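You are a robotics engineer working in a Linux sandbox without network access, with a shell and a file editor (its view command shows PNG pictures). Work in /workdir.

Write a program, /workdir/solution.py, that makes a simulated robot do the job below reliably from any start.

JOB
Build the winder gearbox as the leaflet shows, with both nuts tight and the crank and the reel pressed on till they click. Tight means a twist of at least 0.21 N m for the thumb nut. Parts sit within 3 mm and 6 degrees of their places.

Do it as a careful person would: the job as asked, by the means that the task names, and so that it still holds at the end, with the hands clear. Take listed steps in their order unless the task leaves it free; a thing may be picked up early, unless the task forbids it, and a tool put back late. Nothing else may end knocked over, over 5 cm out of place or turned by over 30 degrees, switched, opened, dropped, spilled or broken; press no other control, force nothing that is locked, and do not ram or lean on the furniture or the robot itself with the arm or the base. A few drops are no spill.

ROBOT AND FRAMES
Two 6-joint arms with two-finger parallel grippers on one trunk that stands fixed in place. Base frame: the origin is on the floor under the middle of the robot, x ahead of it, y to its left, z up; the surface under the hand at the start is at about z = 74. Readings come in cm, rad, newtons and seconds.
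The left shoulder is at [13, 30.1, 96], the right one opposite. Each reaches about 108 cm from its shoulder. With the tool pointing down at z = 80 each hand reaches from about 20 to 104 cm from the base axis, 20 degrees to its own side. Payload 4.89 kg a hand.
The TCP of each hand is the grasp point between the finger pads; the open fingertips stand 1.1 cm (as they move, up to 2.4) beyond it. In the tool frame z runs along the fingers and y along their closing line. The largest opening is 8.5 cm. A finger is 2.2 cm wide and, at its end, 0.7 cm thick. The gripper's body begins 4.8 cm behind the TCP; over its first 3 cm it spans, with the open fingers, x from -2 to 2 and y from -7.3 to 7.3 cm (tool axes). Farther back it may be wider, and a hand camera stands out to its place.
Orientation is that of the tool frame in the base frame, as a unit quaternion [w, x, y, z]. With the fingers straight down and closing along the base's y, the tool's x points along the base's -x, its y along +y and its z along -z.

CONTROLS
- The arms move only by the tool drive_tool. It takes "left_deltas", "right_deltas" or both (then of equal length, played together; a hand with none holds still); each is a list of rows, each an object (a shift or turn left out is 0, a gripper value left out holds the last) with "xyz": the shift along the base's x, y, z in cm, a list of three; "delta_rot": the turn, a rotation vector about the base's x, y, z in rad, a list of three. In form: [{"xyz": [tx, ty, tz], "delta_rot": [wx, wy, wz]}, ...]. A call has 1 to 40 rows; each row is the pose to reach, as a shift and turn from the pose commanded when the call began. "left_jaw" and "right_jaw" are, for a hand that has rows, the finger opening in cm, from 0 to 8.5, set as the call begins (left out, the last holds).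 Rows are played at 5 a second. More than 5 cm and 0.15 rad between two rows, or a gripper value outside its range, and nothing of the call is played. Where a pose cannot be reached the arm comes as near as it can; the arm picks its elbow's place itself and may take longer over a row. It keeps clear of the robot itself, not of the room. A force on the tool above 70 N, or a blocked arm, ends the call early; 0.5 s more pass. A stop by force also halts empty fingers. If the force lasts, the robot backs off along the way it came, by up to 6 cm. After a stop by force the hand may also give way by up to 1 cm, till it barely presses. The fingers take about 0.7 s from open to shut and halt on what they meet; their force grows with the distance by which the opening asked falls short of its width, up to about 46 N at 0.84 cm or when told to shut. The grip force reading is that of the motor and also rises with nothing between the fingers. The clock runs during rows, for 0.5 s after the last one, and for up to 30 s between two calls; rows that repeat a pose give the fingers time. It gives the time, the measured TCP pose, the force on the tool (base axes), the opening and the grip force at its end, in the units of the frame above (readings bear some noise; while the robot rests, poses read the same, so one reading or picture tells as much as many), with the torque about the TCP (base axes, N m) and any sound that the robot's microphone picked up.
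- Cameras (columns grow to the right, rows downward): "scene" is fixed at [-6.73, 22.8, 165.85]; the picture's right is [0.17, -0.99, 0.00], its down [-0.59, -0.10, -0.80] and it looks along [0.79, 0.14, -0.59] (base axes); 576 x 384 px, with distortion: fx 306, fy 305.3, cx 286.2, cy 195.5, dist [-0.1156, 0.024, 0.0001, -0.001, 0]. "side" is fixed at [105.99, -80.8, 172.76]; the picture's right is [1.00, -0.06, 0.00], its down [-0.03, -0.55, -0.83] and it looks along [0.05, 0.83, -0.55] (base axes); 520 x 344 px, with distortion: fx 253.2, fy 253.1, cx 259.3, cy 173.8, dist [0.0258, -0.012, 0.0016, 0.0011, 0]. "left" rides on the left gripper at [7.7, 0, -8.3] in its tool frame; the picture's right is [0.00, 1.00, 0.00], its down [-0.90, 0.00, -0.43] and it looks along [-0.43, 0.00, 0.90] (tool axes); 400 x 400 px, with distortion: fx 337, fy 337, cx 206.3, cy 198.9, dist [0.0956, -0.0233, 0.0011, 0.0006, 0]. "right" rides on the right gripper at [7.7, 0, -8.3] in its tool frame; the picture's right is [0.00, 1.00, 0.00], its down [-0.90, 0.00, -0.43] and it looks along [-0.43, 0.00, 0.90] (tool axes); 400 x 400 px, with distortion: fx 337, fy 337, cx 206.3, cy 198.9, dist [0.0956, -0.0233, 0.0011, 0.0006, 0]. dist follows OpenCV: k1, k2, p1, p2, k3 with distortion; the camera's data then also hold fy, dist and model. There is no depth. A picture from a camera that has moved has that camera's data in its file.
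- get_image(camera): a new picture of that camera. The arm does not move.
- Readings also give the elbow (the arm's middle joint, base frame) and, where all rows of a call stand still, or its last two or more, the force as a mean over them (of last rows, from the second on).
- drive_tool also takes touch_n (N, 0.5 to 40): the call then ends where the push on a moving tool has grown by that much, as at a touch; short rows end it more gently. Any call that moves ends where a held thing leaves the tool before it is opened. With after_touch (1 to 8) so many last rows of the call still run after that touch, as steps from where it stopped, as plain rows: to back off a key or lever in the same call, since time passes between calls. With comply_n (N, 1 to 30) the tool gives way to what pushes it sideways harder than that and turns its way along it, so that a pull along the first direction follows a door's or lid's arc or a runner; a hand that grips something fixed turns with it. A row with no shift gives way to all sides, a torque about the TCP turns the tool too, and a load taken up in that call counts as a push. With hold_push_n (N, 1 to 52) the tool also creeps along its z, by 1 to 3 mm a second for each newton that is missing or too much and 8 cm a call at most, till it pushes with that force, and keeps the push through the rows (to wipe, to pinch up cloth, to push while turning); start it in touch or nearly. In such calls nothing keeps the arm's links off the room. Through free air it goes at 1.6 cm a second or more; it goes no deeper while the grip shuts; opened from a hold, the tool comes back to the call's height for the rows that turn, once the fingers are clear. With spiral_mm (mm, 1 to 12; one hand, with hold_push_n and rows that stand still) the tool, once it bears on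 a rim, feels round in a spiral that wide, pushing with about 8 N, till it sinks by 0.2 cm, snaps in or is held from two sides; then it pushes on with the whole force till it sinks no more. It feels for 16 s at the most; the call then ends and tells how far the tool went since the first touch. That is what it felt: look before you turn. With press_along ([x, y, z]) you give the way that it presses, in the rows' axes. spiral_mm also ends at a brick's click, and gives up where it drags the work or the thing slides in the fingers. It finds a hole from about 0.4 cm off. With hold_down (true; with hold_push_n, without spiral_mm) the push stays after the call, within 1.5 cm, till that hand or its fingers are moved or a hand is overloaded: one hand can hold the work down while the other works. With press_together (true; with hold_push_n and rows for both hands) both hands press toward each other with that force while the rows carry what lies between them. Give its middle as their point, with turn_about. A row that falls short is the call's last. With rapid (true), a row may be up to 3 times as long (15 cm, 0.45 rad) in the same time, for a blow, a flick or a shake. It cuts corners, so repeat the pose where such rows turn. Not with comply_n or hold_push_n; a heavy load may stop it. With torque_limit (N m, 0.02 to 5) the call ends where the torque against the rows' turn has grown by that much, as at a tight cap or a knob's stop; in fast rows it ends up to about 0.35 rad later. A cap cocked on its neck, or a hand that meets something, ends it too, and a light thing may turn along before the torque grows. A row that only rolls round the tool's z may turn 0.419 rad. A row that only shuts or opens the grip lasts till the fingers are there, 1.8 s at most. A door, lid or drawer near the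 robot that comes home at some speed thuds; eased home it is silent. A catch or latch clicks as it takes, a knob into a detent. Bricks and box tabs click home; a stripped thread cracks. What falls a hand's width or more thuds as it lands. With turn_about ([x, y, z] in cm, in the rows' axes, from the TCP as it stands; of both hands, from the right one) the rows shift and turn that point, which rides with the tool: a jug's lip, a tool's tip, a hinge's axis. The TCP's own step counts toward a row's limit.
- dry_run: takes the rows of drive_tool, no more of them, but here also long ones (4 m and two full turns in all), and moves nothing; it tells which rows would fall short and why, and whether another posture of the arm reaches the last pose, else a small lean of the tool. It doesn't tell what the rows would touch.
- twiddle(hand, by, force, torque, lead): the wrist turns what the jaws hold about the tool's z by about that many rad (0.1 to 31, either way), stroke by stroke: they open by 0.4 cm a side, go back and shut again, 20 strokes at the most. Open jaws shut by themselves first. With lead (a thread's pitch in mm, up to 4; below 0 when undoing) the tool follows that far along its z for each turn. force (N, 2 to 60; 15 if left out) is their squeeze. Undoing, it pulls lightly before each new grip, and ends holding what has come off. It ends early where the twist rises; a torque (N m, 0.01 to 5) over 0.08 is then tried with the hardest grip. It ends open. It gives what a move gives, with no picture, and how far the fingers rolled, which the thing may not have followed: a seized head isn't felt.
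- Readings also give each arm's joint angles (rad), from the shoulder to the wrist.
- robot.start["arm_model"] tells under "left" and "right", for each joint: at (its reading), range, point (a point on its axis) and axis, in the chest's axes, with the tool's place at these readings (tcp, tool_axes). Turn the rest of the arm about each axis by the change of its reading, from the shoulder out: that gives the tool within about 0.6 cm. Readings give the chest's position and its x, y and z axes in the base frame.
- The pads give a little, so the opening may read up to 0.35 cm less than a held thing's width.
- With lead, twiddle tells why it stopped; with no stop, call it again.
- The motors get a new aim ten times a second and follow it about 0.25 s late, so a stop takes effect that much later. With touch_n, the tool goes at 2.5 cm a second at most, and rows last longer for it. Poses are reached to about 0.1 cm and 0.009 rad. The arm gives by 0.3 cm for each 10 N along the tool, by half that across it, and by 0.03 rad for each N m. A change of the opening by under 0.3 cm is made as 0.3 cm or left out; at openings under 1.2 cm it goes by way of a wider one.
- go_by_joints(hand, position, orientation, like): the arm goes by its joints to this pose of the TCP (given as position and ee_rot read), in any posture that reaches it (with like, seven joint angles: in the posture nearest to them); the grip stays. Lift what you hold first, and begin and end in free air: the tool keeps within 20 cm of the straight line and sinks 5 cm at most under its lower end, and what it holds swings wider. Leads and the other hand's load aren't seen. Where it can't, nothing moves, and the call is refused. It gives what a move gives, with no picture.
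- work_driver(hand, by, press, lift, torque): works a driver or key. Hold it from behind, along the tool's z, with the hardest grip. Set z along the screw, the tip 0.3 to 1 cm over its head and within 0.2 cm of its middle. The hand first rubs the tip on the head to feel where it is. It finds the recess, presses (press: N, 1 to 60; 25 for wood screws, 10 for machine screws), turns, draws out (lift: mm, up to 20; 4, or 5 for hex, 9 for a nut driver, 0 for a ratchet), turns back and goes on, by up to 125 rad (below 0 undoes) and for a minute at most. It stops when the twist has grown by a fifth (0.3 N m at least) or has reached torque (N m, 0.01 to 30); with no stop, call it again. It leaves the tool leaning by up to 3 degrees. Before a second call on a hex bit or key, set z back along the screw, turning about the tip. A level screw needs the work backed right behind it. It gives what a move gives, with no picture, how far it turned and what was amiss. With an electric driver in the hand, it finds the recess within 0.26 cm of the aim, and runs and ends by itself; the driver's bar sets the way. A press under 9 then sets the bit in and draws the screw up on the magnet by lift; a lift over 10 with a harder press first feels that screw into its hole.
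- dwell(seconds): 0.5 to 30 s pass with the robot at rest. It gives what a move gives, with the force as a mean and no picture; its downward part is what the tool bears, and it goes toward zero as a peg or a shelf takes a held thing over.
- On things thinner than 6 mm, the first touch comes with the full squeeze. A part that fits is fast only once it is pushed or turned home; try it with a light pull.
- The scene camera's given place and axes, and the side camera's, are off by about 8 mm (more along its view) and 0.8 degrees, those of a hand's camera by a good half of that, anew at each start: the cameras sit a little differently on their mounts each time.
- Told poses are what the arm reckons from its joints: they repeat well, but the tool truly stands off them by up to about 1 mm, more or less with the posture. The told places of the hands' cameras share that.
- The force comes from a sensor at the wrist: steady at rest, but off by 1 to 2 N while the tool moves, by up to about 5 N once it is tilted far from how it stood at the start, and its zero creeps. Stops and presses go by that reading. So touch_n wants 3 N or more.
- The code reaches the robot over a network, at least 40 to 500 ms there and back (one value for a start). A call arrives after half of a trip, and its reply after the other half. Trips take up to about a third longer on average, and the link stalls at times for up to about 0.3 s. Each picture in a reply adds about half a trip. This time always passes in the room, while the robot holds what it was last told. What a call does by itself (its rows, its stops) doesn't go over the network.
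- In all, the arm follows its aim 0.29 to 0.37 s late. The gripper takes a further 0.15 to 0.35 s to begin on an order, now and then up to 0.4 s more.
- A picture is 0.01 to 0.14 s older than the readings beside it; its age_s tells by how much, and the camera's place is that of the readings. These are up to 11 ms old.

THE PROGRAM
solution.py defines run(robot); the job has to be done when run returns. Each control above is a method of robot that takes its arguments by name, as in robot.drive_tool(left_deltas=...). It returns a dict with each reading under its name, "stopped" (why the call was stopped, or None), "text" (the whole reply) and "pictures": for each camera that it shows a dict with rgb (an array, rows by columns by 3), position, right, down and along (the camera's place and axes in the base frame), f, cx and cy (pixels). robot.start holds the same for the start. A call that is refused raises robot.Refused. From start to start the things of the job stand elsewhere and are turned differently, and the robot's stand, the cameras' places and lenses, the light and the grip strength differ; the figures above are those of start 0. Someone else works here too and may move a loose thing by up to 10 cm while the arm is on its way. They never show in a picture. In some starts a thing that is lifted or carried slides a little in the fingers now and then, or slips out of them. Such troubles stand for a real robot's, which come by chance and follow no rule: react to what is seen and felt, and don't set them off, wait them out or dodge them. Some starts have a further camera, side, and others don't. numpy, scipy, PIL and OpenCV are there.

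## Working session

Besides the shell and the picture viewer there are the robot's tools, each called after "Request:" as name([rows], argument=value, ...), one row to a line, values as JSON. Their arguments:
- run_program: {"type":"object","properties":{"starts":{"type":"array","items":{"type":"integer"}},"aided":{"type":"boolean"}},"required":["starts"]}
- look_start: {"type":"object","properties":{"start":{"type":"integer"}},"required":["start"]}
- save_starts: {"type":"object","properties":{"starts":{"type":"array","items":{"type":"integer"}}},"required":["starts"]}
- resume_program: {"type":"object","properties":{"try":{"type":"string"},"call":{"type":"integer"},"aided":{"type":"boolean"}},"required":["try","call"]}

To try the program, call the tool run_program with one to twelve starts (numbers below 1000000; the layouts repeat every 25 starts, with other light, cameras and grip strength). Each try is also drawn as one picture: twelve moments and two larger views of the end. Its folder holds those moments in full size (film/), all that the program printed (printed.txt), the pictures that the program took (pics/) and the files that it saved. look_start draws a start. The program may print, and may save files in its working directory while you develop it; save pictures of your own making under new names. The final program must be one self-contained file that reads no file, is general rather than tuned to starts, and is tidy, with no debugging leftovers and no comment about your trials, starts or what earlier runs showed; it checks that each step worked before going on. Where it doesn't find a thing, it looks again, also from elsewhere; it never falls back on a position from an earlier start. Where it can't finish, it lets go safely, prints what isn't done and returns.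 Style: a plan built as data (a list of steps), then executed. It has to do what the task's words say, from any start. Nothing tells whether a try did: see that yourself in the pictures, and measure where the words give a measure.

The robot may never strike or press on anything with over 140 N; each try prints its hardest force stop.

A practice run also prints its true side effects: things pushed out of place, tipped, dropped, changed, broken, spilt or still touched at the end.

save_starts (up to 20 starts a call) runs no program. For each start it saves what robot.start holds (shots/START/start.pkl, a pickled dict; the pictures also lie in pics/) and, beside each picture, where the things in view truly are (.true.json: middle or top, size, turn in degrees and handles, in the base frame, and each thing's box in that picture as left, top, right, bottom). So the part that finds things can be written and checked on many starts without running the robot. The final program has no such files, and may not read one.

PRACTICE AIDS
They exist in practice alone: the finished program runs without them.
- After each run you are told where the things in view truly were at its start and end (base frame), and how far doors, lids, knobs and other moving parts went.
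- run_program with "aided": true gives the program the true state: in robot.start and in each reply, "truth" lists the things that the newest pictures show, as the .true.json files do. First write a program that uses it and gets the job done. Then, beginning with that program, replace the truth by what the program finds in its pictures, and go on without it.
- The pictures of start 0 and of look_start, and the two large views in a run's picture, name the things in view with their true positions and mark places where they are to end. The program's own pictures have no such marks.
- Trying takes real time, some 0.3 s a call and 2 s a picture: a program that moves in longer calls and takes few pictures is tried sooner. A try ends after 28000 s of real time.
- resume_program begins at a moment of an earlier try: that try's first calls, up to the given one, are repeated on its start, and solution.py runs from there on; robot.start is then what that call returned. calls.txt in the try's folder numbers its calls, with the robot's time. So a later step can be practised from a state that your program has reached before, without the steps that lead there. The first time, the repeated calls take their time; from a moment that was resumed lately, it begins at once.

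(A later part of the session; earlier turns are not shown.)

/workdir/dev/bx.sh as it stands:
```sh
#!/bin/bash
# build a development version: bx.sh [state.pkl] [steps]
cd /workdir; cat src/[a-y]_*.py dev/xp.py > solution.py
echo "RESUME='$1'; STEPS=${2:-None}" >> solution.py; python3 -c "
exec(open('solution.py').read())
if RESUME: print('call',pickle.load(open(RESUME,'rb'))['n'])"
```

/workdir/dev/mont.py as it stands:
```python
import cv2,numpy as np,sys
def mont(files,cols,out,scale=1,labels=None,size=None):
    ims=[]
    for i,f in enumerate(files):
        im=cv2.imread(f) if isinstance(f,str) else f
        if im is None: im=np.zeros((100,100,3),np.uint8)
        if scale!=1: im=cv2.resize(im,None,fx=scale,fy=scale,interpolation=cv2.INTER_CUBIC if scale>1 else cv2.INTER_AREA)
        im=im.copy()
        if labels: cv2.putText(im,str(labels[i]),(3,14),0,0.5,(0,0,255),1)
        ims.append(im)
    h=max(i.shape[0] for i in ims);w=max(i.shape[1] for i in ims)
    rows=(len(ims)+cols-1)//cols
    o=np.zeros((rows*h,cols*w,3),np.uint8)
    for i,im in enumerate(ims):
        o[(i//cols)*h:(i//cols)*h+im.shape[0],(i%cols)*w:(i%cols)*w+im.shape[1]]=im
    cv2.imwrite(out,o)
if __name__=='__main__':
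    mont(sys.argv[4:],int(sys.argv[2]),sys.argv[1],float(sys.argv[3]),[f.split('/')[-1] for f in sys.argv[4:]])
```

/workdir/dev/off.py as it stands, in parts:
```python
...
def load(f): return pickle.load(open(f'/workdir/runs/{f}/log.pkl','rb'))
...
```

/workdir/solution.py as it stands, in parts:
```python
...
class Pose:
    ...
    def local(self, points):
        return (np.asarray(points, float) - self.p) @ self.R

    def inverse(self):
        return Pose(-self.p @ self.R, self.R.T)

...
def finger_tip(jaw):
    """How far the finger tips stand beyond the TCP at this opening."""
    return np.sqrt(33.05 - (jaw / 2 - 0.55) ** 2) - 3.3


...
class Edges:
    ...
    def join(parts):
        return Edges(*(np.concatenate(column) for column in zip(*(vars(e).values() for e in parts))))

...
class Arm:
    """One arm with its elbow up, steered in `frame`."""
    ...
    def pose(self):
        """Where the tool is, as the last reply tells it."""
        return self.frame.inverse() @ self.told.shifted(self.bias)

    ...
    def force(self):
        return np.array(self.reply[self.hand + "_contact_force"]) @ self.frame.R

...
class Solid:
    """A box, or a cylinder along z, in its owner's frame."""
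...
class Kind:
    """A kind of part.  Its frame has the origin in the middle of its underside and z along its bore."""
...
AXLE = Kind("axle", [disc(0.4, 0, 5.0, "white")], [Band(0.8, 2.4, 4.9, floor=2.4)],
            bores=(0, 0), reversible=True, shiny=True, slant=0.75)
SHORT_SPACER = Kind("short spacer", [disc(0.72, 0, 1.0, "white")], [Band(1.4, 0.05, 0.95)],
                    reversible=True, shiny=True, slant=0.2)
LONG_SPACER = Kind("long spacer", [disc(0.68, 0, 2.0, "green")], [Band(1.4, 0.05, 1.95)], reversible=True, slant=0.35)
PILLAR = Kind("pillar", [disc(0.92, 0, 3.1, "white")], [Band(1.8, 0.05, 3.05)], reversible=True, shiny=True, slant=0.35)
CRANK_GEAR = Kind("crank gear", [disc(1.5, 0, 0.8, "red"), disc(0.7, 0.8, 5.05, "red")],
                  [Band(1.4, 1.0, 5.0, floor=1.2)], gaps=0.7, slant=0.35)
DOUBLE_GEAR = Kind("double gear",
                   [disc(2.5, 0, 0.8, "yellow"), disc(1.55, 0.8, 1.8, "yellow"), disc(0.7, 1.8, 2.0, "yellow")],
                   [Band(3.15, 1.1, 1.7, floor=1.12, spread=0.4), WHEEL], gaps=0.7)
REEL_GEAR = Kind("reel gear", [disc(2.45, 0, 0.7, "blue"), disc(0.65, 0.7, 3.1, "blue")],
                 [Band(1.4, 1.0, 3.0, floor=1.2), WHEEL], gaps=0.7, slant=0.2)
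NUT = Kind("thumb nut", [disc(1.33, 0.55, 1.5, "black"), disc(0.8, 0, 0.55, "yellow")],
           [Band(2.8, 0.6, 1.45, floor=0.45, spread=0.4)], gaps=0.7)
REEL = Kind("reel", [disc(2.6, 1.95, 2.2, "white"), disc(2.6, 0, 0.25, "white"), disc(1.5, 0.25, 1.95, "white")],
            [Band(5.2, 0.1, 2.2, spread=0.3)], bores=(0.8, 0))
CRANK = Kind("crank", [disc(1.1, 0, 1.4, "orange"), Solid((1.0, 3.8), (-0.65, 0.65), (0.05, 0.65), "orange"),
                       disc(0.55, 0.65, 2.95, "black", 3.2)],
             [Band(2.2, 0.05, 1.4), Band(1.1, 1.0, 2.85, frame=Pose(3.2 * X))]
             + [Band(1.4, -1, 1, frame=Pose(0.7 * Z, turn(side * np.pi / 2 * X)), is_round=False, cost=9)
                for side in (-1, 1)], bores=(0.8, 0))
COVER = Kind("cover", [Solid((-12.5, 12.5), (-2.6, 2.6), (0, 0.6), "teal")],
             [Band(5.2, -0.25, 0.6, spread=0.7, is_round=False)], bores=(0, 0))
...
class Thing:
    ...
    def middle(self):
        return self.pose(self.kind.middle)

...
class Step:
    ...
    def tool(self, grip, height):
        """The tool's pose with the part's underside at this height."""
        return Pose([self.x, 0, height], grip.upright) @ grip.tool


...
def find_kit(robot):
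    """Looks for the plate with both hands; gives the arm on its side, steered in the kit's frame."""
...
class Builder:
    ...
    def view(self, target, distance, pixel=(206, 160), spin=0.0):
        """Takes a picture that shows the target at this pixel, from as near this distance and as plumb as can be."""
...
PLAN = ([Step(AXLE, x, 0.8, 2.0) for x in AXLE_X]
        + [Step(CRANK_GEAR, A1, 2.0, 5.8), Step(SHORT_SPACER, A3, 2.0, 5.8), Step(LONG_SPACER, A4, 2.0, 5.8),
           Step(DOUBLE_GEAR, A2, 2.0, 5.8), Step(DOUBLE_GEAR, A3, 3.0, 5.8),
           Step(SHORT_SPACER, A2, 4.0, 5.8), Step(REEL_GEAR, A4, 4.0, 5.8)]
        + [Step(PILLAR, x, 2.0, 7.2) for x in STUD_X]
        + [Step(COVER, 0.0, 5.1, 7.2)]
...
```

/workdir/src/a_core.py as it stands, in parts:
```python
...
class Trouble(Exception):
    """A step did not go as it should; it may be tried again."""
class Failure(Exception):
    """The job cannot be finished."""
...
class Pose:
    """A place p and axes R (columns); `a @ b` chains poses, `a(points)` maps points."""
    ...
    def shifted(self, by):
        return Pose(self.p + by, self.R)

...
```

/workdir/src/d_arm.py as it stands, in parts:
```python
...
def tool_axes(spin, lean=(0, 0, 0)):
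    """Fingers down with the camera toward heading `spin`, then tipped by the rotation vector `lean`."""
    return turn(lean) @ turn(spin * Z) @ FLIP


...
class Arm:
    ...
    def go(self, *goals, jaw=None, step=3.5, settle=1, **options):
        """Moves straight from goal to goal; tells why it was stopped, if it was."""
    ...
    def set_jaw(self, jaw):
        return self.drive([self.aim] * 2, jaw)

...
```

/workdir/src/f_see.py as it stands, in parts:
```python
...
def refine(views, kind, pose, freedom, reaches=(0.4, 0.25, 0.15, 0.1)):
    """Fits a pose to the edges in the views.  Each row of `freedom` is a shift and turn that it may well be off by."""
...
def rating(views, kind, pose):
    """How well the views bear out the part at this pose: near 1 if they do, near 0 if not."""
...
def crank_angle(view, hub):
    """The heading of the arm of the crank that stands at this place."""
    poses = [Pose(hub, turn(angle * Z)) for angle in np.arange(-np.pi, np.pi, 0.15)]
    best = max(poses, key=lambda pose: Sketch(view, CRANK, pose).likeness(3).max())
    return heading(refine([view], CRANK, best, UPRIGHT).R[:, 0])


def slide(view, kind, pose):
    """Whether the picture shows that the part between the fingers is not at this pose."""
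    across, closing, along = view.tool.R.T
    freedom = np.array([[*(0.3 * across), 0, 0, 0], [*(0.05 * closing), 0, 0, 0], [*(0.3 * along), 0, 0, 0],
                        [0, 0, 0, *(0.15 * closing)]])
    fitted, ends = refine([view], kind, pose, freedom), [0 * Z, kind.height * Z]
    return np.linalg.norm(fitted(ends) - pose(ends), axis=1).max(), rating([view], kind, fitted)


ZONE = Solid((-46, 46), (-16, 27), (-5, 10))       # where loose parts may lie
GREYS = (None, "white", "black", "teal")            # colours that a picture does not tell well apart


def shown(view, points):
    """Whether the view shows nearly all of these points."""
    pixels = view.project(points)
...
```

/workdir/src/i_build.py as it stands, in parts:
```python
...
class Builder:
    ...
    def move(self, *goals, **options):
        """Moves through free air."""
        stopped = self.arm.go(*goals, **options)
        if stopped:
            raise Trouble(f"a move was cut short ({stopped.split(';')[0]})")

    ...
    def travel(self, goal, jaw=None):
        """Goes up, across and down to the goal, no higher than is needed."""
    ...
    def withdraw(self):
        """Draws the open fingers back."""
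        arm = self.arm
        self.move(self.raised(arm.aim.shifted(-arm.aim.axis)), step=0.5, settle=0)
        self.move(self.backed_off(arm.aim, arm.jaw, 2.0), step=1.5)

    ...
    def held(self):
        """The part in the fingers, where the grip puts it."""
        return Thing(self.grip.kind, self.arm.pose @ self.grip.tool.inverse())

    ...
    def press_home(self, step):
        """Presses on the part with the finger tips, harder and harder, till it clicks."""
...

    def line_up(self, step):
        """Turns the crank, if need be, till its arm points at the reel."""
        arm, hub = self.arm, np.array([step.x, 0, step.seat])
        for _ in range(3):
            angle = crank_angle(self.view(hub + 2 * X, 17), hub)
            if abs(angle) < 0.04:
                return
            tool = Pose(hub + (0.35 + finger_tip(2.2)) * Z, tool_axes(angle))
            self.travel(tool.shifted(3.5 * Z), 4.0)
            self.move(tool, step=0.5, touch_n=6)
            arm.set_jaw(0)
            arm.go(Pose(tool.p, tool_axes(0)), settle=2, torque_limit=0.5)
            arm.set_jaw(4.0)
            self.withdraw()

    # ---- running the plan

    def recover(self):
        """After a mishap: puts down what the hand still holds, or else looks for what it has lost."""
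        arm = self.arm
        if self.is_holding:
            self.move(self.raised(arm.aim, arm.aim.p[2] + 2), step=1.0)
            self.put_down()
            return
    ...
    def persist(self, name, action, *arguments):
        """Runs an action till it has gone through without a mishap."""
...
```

```bash
cd /workdir && cat src/b_*.py src/c_*.py
```

```text
# ---------------------------------------------------------------- pictures

MOUNT = Pose([7.7, 0.0, -8.3], turn([-0.3488, -0.3488, 1.5424]))   # the camera in the tool frame


def finger_tip(jaw):
    """How far the finger tips stand beyond the TCP at this opening."""
    return np.sqrt(33.05 - (jaw / 2 - 0.55) ** 2) - 3.3


class View:
    """One picture of a hand's camera, with the tool's pose and the opening at that time."""

    def __init__(self, picture, jaw, frame, mount):
        self.rgb = np.asarray(picture["rgb"], np.float32)
        self.focal = np.array([picture["f"], picture.get("fy", picture["f"])], float)
        self.centre = np.array([picture["cx"], picture["cy"]], float)
        self.dist = np.array(picture.get("dist", np.zeros(5)), float)
        axes = np.column_stack([picture["right"], picture["down"], picture["along"]])
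        self.tool_in_base = Pose(picture["position"], turn(rotvec(axes))) @ MOUNT.inverse()
        self.jaw = jaw
        self.size = np.array(self.rgb.shape[1::-1])
        smooth = cv2.GaussianBlur(self.rgb, (0, 0), 0.6)
        red, green, blue = np.moveaxis(smooth, -1, 0)
        self.tones = np.dstack([(red + green + blue) / 3, red - green, (red + green) / 2 - blue])
        self.shades = {}
        self.place(frame, mount)

    def place(self, frame, mount):
        self.tool = frame.inverse() @ self.tool_in_base
        self.camera = self.tool @ mount

    def project(self, points, camera=None):
        local = (camera or self.camera).local(points)
        xy = local[..., :2] / np.maximum(local[..., 2:], 0.1)
        x, y = np.moveaxis(np.clip(xy, -1.5, 1.5), -1, 0)
        k1, k2, p1, p2, k3 = self.dist
        r2 = x * x + y * y
        gain = 1 + r2 * (k1 + r2 * (k2 + r2 * k3))
        return np.stack([x * gain + 2 * p1 * x * y + p2 * (r2 + 2 * x * x),
                         y * gain + 2 * p2 * x * y + p1 * (r2 + 2 * y * y)], -1) * self.focal + self.centre

    def rays(self, pixels):
        matrix = np.array([[self.focal[0], 0, self.centre[0]], [0, self.focal[1], self.centre[1]], [0, 0, 1]])
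        xy = cv2.undistortPoints(np.array(pixels, float).reshape(-1, 1, 2), matrix, self.dist)[:, 0]
        return unit(np.column_stack([xy, np.ones(len(xy))])) @ self.camera.R.T

    def on_plane(self, pixels, z):
        rays = self.rays(pixels)
        return self.camera.p + rays * ((z - self.camera.p[2]) / np.minimum(rays[:, 2:], -1e-3))

    def scale(self, point):
        """Pixels per cm at this point."""
        return self.focal[0] / np.linalg.norm(point - self.camera.p)

    def within(self, pixels, margin=3):
        return np.all((pixels >= margin) & (pixels <= self.size - 1 - margin), -1)

    def sample(self, image, pixels):
        grid = np.asarray(pixels, np.float32)
        flat = grid.reshape(len(grid), -1, 2)
        values = cv2.remap(image, flat, None, cv2.INTER_LINEAR, borderMode=cv2.BORDER_REPLICATE)
        return values.reshape(grid.shape[:-1] + image.shape[2:])

    def paint(self, clouds, grow=0):
        """The mask of the pixels that the convex hulls of these point clouds cover."""
        mask = np.zeros(self.rgb.shape[:2], np.uint8)
        for cloud in clouds:
            hull = cv2.convexHull(np.int32(self.project(cloud) * 16))
            cv2.fillConvexPoly(mask, hull, 1, shift=4)
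        return cv2.dilate(mask, np.ones((2 * grow + 1,) * 2, np.uint8)) > 0


@dataclass
class Edges:
    """Points on a thing's edges, each with the edge's direction and its outward side."""
    points: np.ndarray
    along: np.ndarray
    outward: np.ndarray
    contrast: np.ndarray        # the outward change of tones to look for; all 0 for any change

    @staticmethod
    def line(a, b, outward, count, contrast=(0, 0, 0)):
        rows = (np.tile(np.array(v, float), (count, 1)) for v in (unit(np.subtract(b, a)), outward, contrast))
        return Edges(np.linspace(a, b, count), *rows)

    @staticmethod
    def circle(centre, radius, angles, contrast=(0, 0, 0)):
        return Edges(centre + radius * level(angles), level(angles + np.pi / 2), level(angles),
                     np.tile(np.array(contrast, float), (len(angles), 1)))

    @staticmethod
    def join(parts):
        return Edges(*(np.concatenate(column) for column in zip(*(vars(e).values() for e in parts))))

    def __getitem__(self, keep):
        return Edges(*(column[keep] for column in vars(self).values()))


BRIGHTER = (1, 0, 0)


class Match:
    """Where a view shows these edges, searched within `reach` pixels across each of them."""
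    STEP, FAINT = 0.5, 2.5

    def __init__(self, view, edges, pose, reach, image=None):
        pixels = view.project(pose(edges.points))
        along = view.project(pose(edges.points + 0.02 * edges.along)) - pixels
        outward = view.project(pose(edges.points + 0.02 * edges.outward)) - pixels
        normal = unit(along[:, ::-1] * [1, -1])
        normal[(normal * outward).sum(1) < 0] *= -1
        seen = view.within(pixels, reach + 2)
        edges, pixels, normal = edges[seen], pixels[seen], normal[seen]
        self.view, self.count = view, len(pixels)
        if not self.count:
            self.points, self.pixels, self.normal, self.weight = np.zeros((0, 3)), pixels, normal, np.zeros(0)
            return
        steps = np.arange(-reach - 1.5, reach + 1.6, self.STEP)
        profile = view.sample(view.tones if image is None else image, pixels[:, None] + steps[:, None] * normal[:, None])
        slope = (profile[:, 3:] + profile[:, 2:-1] - profile[:, 1:-2] - profile[:, :-3]) / (4 * self.STEP)
        steps = (steps[3:] + steps[:-3]) / 2
        signed = (slope * edges.contrast[:, None]).sum(-1)
        strength = np.where(edges.contrast.any(1)[:, None], signed, np.linalg.norm(slope, axis=-1))
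        before, here, after = strength[:, :-2], strength[:, 1:-1], strength[:, 2:]
        peaks = np.where((here >= before) & (here > after), np.maximum(here, 0), 0)
        best = np.argmax(peaks * np.exp(-0.8 * (steps[1:-1] / reach) ** 2), 1)
        rows = np.arange(self.count)
        before, here, after = before[rows, best], here[rows, best], after[rows, best]
        offset = steps[best + 1] + self.STEP * (before - after) / (2 * np.minimum(before - 2 * here + after, -1e-6))
        found = peaks[rows, best] > self.FAINT
        self.points, self.normal = edges.points[found], normal[found]
        self.pixels = (pixels + offset[:, None] * normal)[found]
        self.weight = np.minimum(here[found] / 14, 1)

    def misses(self, pose, camera=None):
        """How far each edge point of the thing at this pose lies from where it was seen."""
        return ((self.view.project(pose(self.points), camera) - self.pixels) * self.normal).sum(1)

    def support(self, pose):
        """How many of the edge points the picture bears out."""
        return float(np.sum(np.sqrt(self.weight) * np.exp(-0.5 * (self.misses(pose) / 0.7) ** 2)))


def soften(misses, scale):
    """Residuals whose squares sum to a Cauchy loss, so that stray edges count little."""
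    return np.sign(misses) * scale * np.sqrt(np.log1p((misses / scale) ** 2))


# ---------------------------------------------------------------- the kit and the calibration

PLATE_TOP, PLATE_HALF = 2.0, np.array([12.5, 3.5])
MARK_X, MARK_Y, MARK_Z, MARK_HALF = 5.7, -2.8, 2.03, np.array([1.3, 0.4])
AXLE_X, STUD_X = (-5.7, -1.9, 1.9, 5.7), (-11.2, 11.2)
REDDER, BLUER = np.array([0, 1.0, 0]), np.array([0, 0, -1.0])


def blobs(mask):
    """The connected patches of a mask, each as an array of its pixels."""
    labels, _ = ndimage.label(mask)
    for number, box in enumerate(ndimage.find_objects(labels), 1):
        rows, columns = np.nonzero(labels[box] == number)
        yield np.column_stack([columns + box[1].start, rows + box[0].start])


def spot_plate(view, z):
    """The kit's frame from a view that shows the plate's red and blue mark at about height z."""
    red, green, blue = np.moveaxis(cv2.GaussianBlur(view.rgb, (0, 0), 0.7) + 8, -1, 0)

    def marks(mask):
        for pixels in blobs(mask):
            spots = view.on_plane(pixels, z)
            if len(pixels) >= 8 and 1.3 < np.linalg.norm(np.ptp(spots, axis=0)) < 5:
                yield spots.mean(0)

    xs = np.linspace(-9, 9, 13)
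    plate = np.array([[x, y, PLATE_TOP] for x in xs for y in (-1.4, 1.4, 2.6)])
    board = np.array([[x, 7.0, 0] for x in xs])
    blue_marks = list(marks((blue > 1.45 * red) & (blue > 1.2 * green)))
    for a in marks((red > 1.5 * green) & (red > 1.35 * blue) & (green < 1.25 * blue)):
        for b in blue_marks:
            if abs(np.linalg.norm(b - a) - 2 * MARK_X) > 1.3:
                continue
            axes = turn(heading(b - a) * Z)
            frame = Pose((a + b) / 2 - axes @ [0, MARK_Y, MARK_Z], axes)
            on, beside = (view.sample(view.rgb, view.project(frame(p)))[:, 0] for p in (plate, board))
            if np.percentile(on, 80) < 0.75 * np.percentile(beside, 75):
                return frame
    return None


def mark_edges():
    lines = []
    for x, colour in ((-MARK_X, REDDER), (MARK_X, BLUER)):
        middle = np.array([x, MARK_Y, MARK_Z])
        for side in (-1, 1):
            a, b = middle + side * MARK_HALF[1] * Y, middle + side * MARK_HALF[0] * X
            lines += [Edges.line(a - X, a + X, side * Y, 8, -colour),
                      Edges.line(b - 0.2 * Y, b + 0.2 * Y, side * X, 5, -colour)]
    return Edges.join(lines)


def plate_edges(eye):
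    """The plate's outline, where it stands out against the board when seen from eye."""
    lines = []
    for outward, along, half, length in ((X, Y, PLATE_HALF[0], 1.6), (Y, X, PLATE_HALF[1], 9.5)):
        for side in (-1, 1):
            middle = side * half * outward + PLATE_TOP * Z
            if side * outward @ (eye - middle) < -2:
                lines.append(Edges.line(middle - length * along, middle + length * along,
                                        side * outward, int(4 + 1.5 * length), BRIGHTER))
    return Edges.join(lines + [mark_edges()])


def finger_edges(jaw):
    """The outline of the pads in the tool frame; their rounded tips are seen set back."""
    tip, lines = finger_tip(jaw), []
    for side in (-1, 1):
        y = side * jaw / 2
        lines += [Edges.line([0.88, y + 0.15 * side, tip], [0.88, y + 0.5 * side, tip], Z, 5, BRIGHTER),
                  Edges.line([0.55, y, tip], [-0.55, y, tip], -side * Y, 4, BRIGHTER),
                  Edges.line([-1.1, y, tip - 0.7], [-1.1, y, tip - 2.7], -side * Y, 4, BRIGHTER)]
    return Edges.join(lines)


def finger_clouds(jaw):
    """Point clouds in the tool frame whose hulls hold the fingers as the camera sees them."""
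    tip = finger_tip(jaw)
    pieces = ([(1.1, 0, 0.75, 0), (1.1, 0, 0.75, 3.8)],
              [(0.8, 0.5, 1.0, 0.5), (0.8, 0.5, 1.4, 1.2), (0.9, 0.5, 1.6, 3.5)],
              [(1.8, 0.1, 1.5, 3.6), (1.8, 0.1, 3.2, 4.3), (1.8, 0.1, 4.2, 5.6), (1.8, 0.1, 4.5, 7.5)])
    return [np.array([[sx * x, side * (jaw / 2 + y), tip - back]
                      for x, inner, outer, back in piece for y in (inner, outer) for sx in (-1, 1)])
            for side in (-1, 1) for piece in pieces]


def fingers_in(view, grow=1):
    return view.paint([view.tool(cloud) for cloud in finger_clouds(view.jaw)], grow)


def unhidden(view, edges, pose, mask):
    pixels = np.clip(np.int32(view.project(pose(edges.points)) + 0.5), 0, view.size - 1)
    return edges[~mask[pixels[:, 1], pixels[:, 0]]]


def calibrate(views, frame, mount, reaches=(14, 9, 6, 4, 2.5, 1.5, 1.5)):
    """Fits the kit's frame and the camera's true mount to views of the plate and the fingers."""
    def unpack(v):
        return Pose(v[:3], turn(v[3] * Z)), Pose(MOUNT.p + v[4:7], MOUNT.R @ turn(v[7:]))

    def residuals(v):
        kit, camera = unpack(v)
        rows = [np.sqrt(m.weight) * soften(m.misses(kit, m.view.tool_in_base @ camera), reach / 4) for m in plates]
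        rows += [0.5 * np.sqrt(m.weight) * soften(m.misses(Pose(), camera), reach / 4) for m in pads]
        return np.concatenate(rows + [v[4:7] / 0.5, v[7:] / 0.01])

    values = np.r_[frame.p, heading(frame.R[:, 0]), mount.p - MOUNT.p, rotvec(MOUNT.R.T @ mount.R)]
    for reach in reaches:
        frame, mount = unpack(values)
        plates, pads = [], []
        for view in views:
            view.place(frame, mount)
            edges = mark_edges() if reach > 5 else plate_edges(view.camera.p)
            plates.append(Match(view, unhidden(view, edges, Pose(), fingers_in(view, 4)), Pose(), reach))
            if reach < 7:
                pads.append(Match(view, finger_edges(view.jaw), view.tool, 1.5 * reach))
        values = least_squares(residuals, values, x_scale=np.r_[1, 1, 1, 0.05, 1, 1, 1, 0.05, 0.05, 0.05]).x
    frame, mount = unpack(values)
    for view in views:
        view.place(frame, mount)
    quality = sum(m.support(Pose()) for m in plates) / max(sum(m.count for m in plates), 1)
    return frame, mount, quality
```

```bash
cd /workdir && python3 - <<'E'
import re
p='src/f_see.py'; s=open(p).read()
a=s.index('def slide(view, kind, pose):'); b=s.index('ZONE = Solid')
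s=s[:a]+'''def slide(view, kind, pose):
    """How far from this pose the picture shows the part between the fingers, and how surely it shows it there."""
    across, closing, along = view.tool.R.T
    freedom = np.array([[*(0.3 * across), 0, 0, 0], [*(0.05 * closing), 0, 0, 0], [*(0.3 * along), 0, 0, 0],
                        [0, 0, 0, *(0.15 * closing)]])
    fitted, ends = refine([view], kind, pose, freedom), [0 * Z, kind.height * Z]
    return np.linalg.norm(fitted(ends) - pose(ends), axis=1).max(), rating([view], kind, fitted)


def has_slid(view, kind, pose):
    shift, mark = slide(view, kind, pose)
    return shift > (0.5 if kind is CRANK else 0.33) or mark < (0.22 if kind is SHORT_SPACER else 0.45)


'''+s[b:]
open(p,'w').write(s)
E
cat > dev/xp.py <<'E'


# ---- development harness (not part of the final program)
import pickle, os, time, io, traceback, sys
np.set_printoptions(precision=2, suppress=True, linewidth=170)
KINDS={k.name:k for k in (CRANK_GEAR, DOUBLE_GEAR, REEL_GEAR, SHORT_SPACER, LONG_SPACER, PILLAR, NUT, CRANK, REEL, AXLE, COVER)}
TRUE={'crank gear':'crank gear','double gear':'double gear','reel gear':'reel gear','short spacer':'short spacer','long spacer':'long spacer','pillar':'metal pillar','thumb nut':'thumb nut','crank':'crank','reel':'take-up reel','axle':'steel axle','cover':'acrylic cover'}
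def enc(o):
    if isinstance(o,Kind): return ('#K',o.name) if o.name in KINDS else ('#C',o.solids[0].middle,o.solids[0].half)
    if isinstance(o,Step): return ('#S',PLAN.index(o))
    if isinstance(o,(Pose,Thing,Grip,Bench,Arm)): return ('#O',type(o).__name__,{k:enc(v) for k,v in vars(o).items() if k not in('robot','reply')})
    if isinstance(o,list): return [enc(x) for x in o]
    return o
def dec(o):
    if isinstance(o,tuple) and o and isinstance(o[0],str):
        if o[0]=='#K': return KINDS[o[1]]
        if o[0]=='#S': return PLAN[o[1]]
        if o[0]=='#C': return Kind('clutter',[Solid(*zip(o[1]-o[2],o[1]+o[2]))])
        if o[0]=='#O':
            c=globals()[o[1]]; x=c.__new__(c); x.__dict__.update({k:dec(v) for k,v in o[2].items()}); return x
    if isinstance(o,list): return [dec(x) for x in o]
    return o
def words(t): return ' '.join(l.split('; the commanded')[0] for l in t.split('\n') if not l.startswith(('left_','right_','chest','time','left joints','right joints')))
class Spy:
    def __init__(s, robot):
        s.r=robot; s.Refused=robot.Refused; s.start=robot.start; s.n=0; s.log=[]; s.truth=robot.start.get('truth') or []; s.state=robot.start; s.b=None; s.step=-1; s.f=open('trace.txt','w'); s.calls=[]
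    def say(s,*a): print(f"[{s.n} t{s.state['time']:.0f} p{len(s.log)}]",*a,file=s.f,flush=True)
    def __getattr__(s, name):
        f=getattr(s.r,name)
        def g(**kw):
            o=f(**kw); s.n+=1
            if o.get('truth') is not None: s.truth=o['truth']
            tag='/'.join(fr.name for fr in traceback.extract_stack() if hasattr(Builder,fr.name) and fr.name not in('look','view','persist','move'))
            if name=='get_image':
                c=kw['camera']; pic=dict(o['pictures'][c]); pic['rgb']=cv2.imencode('.png',np.uint8(pic['rgb']))[1]
                b=s.b; s.log.append(dict(n=s.n,name=tag,step=s.step,cam=c,pic=pic,jaw=s.state[c+'_gripper_width'],truth=s.truth,
                    b=b and dict(frame=enc(b.arm.frame),mount=enc(b.arm.mount),hue=b.hue,grip=enc(b.grip),bench=enc(b.bench))))
                if 'heard' in o['text']: s.say('  !',name,words(o['text'])[:300])
            elif 'time' in o:
                s.state=o; t=words(o['text'])
                s.calls.append((s.n,s.step,tag,name,{k:(len(v) if k.endswith('deltas') else v) for k,v in kw.items()},{k:v for k,v in o.items() if k not in('pictures','truth')}))
                if any(w in t for w in('sound','thud','click','crack','heard')) or (o['stopped'] and 'as was asked' not in str(o['stopped'])): s.say('  !',name,t[:300])
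            return o
        return g
def brief(arm): return f"F{arm.force.round(1)} w{arm.jaw:.2f} | "+words(arm.reply['text'])[:170]
def desc(t): return f"{t.kind.name} {t.middle.round(2)} T{np.degrees(t.pose.tilt):.0f} s{t.score:.2f}"
_slide=slide
def slide(view,kind,pose):
    r=_slide(view,kind,pose)
    if SPY: SPY[0].say('  slide',np.round(r,2))
    return r
SPY=[]
_push=Arm.push
def push(s,poses,force,**k):
    _push(s,poses,force,**k); b=s.robot.b
    s.robot.say('  push',force,k.get('spiral_mm'),b.grip and b.held.pose.p,[words(c[5]['text'])[:150] for c in s.robot.calls[-7:] if 'hold_push_n' in c[4]][-1],'| after',s.force.round(1),s.pose.p)
Arm.push=push
class Dev(Builder):
    def vs(s,thing):
        T=[(s.arm.frame.local(t['centre']),t) for t in s.arm.robot.truth if t['name']==TRUE[thing.kind.name]]
        if not T: return ''
        c,t=min(T,key=lambda x:np.linalg.norm(x[0]-thing.middle)); return f"truth-est {(c-thing.middle).round(2)} T{t.get('tilt')}"
    def note(s,*a): s.arm.robot.say(' ',*a)
    def inspect(s,thing,*a):
        r=super().inspect(thing,*a); s.note('inspect',desc(thing),'->',r[0] and desc(r[0]),s.vs(r[0] or thing)); return r
    def survey(s,*a):
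        t0=time.process_time(); super().survey(*a); s.note('survey',f'cpu {time.process_time()-t0:.0f}','; '.join(desc(t) for t in s.bench.loose),'CLUTTER',[(t.pose.p[:2].round().tolist(),t.kind.solids[0].half.round(1).tolist()) for t in s.bench.clutter])
    def look_round(s,thing):
        super().look_round(thing); s.note('look_round',desc(thing),'->','; '.join(desc(t)+' '+s.vs(t) for t in s.bench.loose if t.kind is thing.kind))
    def pick(s,step):
        super().pick(step); g=s.grip; tip=g.tool.p+finger_tip(g.width)*g.tool.R[:,2]
        s.note('picked',f"w{s.arm.jaw:.2f} pitch{np.degrees(np.arccos(np.clip(-g.tool.R[2,2],-1,1))):.0f} rest{np.degrees(np.arccos(min(g.up[2],1))):.0f} true{int(g.is_true)} rough{int(g.is_rough)} tip{tip.round(2)}")
    def look(s):
        v=super().look()
        if s.grip: s.note('held',s.vs(Thing(s.grip.kind,v.tool@s.grip.tool.inverse())))
        return v
    def is_down(s,step,slack):
        s.note('down?',f"h-seat {s.held.pose.p[2]-step.seat:.2f} xy {(s.held.pose.p-step.x*X)[:2]}",brief(s.arm)[:90]); return super().is_down(step,slack)
    def let_go(s,step,*a):
        super().let_go(step,*a)
        if CHECK: s.look(); s.note('left',s.vs(s.bench.fitted[-1]))
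    def twiddle(s,*a):
        r=super().twiddle(*a); s.note('twiddle',r,s.held.pose.p); return r
    def recover(s):
        s.note('RECOVER',s.arm.pose.p,brief(s.arm)); super().recover()
CHECK=True
import builtins
def print(*a,**k):
    builtins.print(*a,**k)
    if SPY and 'file' not in k: SPY[0].say('PRINT',*a)
def save(spy,b,i):
    pickle.dump(dict(n=spy.n,i=i,b={k:enc(v) for k,v in vars(b).items() if not isinstance(v,View)}),open(f'state_{i}.pkl','wb'))
def begin(robot):
    spy=Spy(robot); SPY.append(spy); i=0
    if RESUME:
        s=pickle.load(open(RESUME,'rb')); b=Dev.__new__(Dev); b.__dict__.update({k:dec(v) for k,v in s['b'].items()}); b.arm.robot=spy; b.arm.reply=spy.start; spy.n=s['n']; spy.b=b; i=s['i']
    else:
        b=spy.b=Dev(find_kit(spy),PLAN); b.persist('measure',b.measure_kit); b.persist('survey',b.survey)
    return spy,b,i
def finish():
    pickle.dump(SPY[0].log,open('log.pkl','wb')); pickle.dump(SPY[0].calls,open('calls.pkl','wb'))
def run(robot):
    i=-1
    try:
        spy,b,i=begin(robot)
        for i in (STEPS or range(i,len(PLAN))):
            spy.step=i; save(spy,b,i); spy.say('STEP',i,PLAN[i]); b.persist(PLAN[i],getattr(b,PLAN[i].action),PLAN[i])
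        b.persist('clear',b.stand_clear); print('all done',round(spy.state['time']))
    except Exception:
        SPY[0].say(traceback.format_exc()); print('FAILED at',i,traceback.format_exc()[-300:])
    finally: finish()
E
cat dev/off.py; bash dev/bx.sh; python3 -m pyflakes solution.py 2>/dev/null | head; ls runs | tail -20
```

```text
import sys,glob,pickle,time;sys.path.insert(0,'/workdir/dev')
from mont import *
for f in sorted(glob.glob('/workdir/src/[a-y]_*.py')): exec(compile(open(f).read(),f,'exec'))
np.set_printoptions(precision=3,suppress=True,linewidth=170)
def load(f): return pickle.load(open(f'/workdir/runs/{f}/log.pkl','rb'))
def mkview(l,frame=Pose(),mount=MOUNT): return View(l['pic'],l['state'][l['cam']+'_gripper_width'],frame,mount)
def canvas(v,c=None,half=200,s=2,gamma=0.8):
    c=np.array([199.5,199.5]) if c is None else np.round(c)+.5
    im=cv2.getRectSubPix(np.uint8(255*(v.rgb[:,:,::-1]/255)**gamma),(2*half,2*half),(float(c[0]),float(c[1])))
    im=cv2.resize(im,None,fx=s,fy=s,interpolation=cv2.INTER_CUBIC)
    def dots(px,col=(0,0,255),r=1):
        for q in np.reshape(px,(-1,2)): cv2.circle(im,tuple(np.int32((((q-c)+half)*s-.5)*16)),int(r*16),col,-1,cv2.LINE_AA,4)
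    return im,dots
DS=[0,2,3,9,10,15,18,21]
CAL={k:(Pose(*v[:2]),Pose(*v[2:])) for k,v in pickle.load(open('/workdir/dev/cal.pkl','rb')).items()}
def closes(name):
    "yields (start, truth thing, centre in kit frame, [views])"
    for st in DS:
        L=load(f'007_start{st}'); f,m=CAL[st]; C=[l for l in L if l['name']=='close' and l['part']['name']==name]
        for a,b in zip(C[::2],C[1::2]): yield st,a['part'],f.local(a['part']['centre']),[mkview(a,f,m),mkview(b,f,m)]
NAMES={'crank gear':CRANK_GEAR,'double gear':DOUBLE_GEAR,'reel gear':REEL_GEAR,'short spacer':SHORT_SPACER,'long spacer':LONG_SPACER,'metal pillar':PILLAR,'thumb nut':NUT,'crank':CRANK,'take-up reel':REEL,'steel axle':AXLE}
HUE={}
def hue_of(st):
    if st not in HUE: HUE[st]=wood_hue([mkview(l,*CAL[st]) for l in load(f'007_start{st}')[:4]])
    return HUE[st]
def overlay(v,kind,pose,half=None,s=None,gamma=.8):
    half=half or int(1.25*kind.radius*v.scale(pose(kind.middle))); im,d=canvas(v,v.project(pose(kind.middle)),half,s or 110/half,gamma); sk=Sketch(v,kind,pose)
    for k in range(len(kind.colours)): d(v.project(pose(sk.outline(k+1).points)),(255,0,255) if k==0 else (255,255,0),.8)
    if sk.mouth() is not None: d(v.project(pose(sk.mouth().points)),(0,255,0),.8)
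    return im
007_start3
007_start9
008_start0
009_start0
010_start0
011_start0
012_start0
013_start0
014_start0
015_start0
015_start1
015_start2
015_start3
015_start4
015_start5
015_start6
015_start7
016_start1
017_start0
017_start2
```

```bash
cd /workdir && python3 - <<'E'
p='src/i_build.py'; s=open(p).read()
a=s.index('    def line_up(self, step):'); b=s.index('    # ---- running the plan')
s=s[:a]+'''    def line_up(self, step):
        """Turns the crank, if need be, till its arm points at the reel."""
        arm, hub = self.arm, np.array([step.x, 0, step.seat])
        for _ in range(4):
            view = self.view(hub + 2 * X, 17)
            if view is None:
                raise Trouble("the crank cannot be brought into view")
            angle = crank_angle(view, hub)
            if abs(angle) < 0.04:
                return
            tool = Pose(hub + (0.35 + finger_tip(2.2)) * Z, tool_axes(angle))
            self.travel(tool.shifted(3.5 * Z), 4.0)
            self.move(tool, step=0.5, touch_n=6)
            arm.set_jaw(0)
            arm.go(Pose(tool.p, tool_axes(0)), settle=2, torque_limit=0.5)
            arm.set_jaw(4.0)
            self.withdraw()
            self.press_home(step)
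        raise Failure("the crank's arm does not stay turned toward the reel")

'''+s[b:]
open(p,'w').write(s)
E
bash dev/bx.sh
```

```text
(no output)
```

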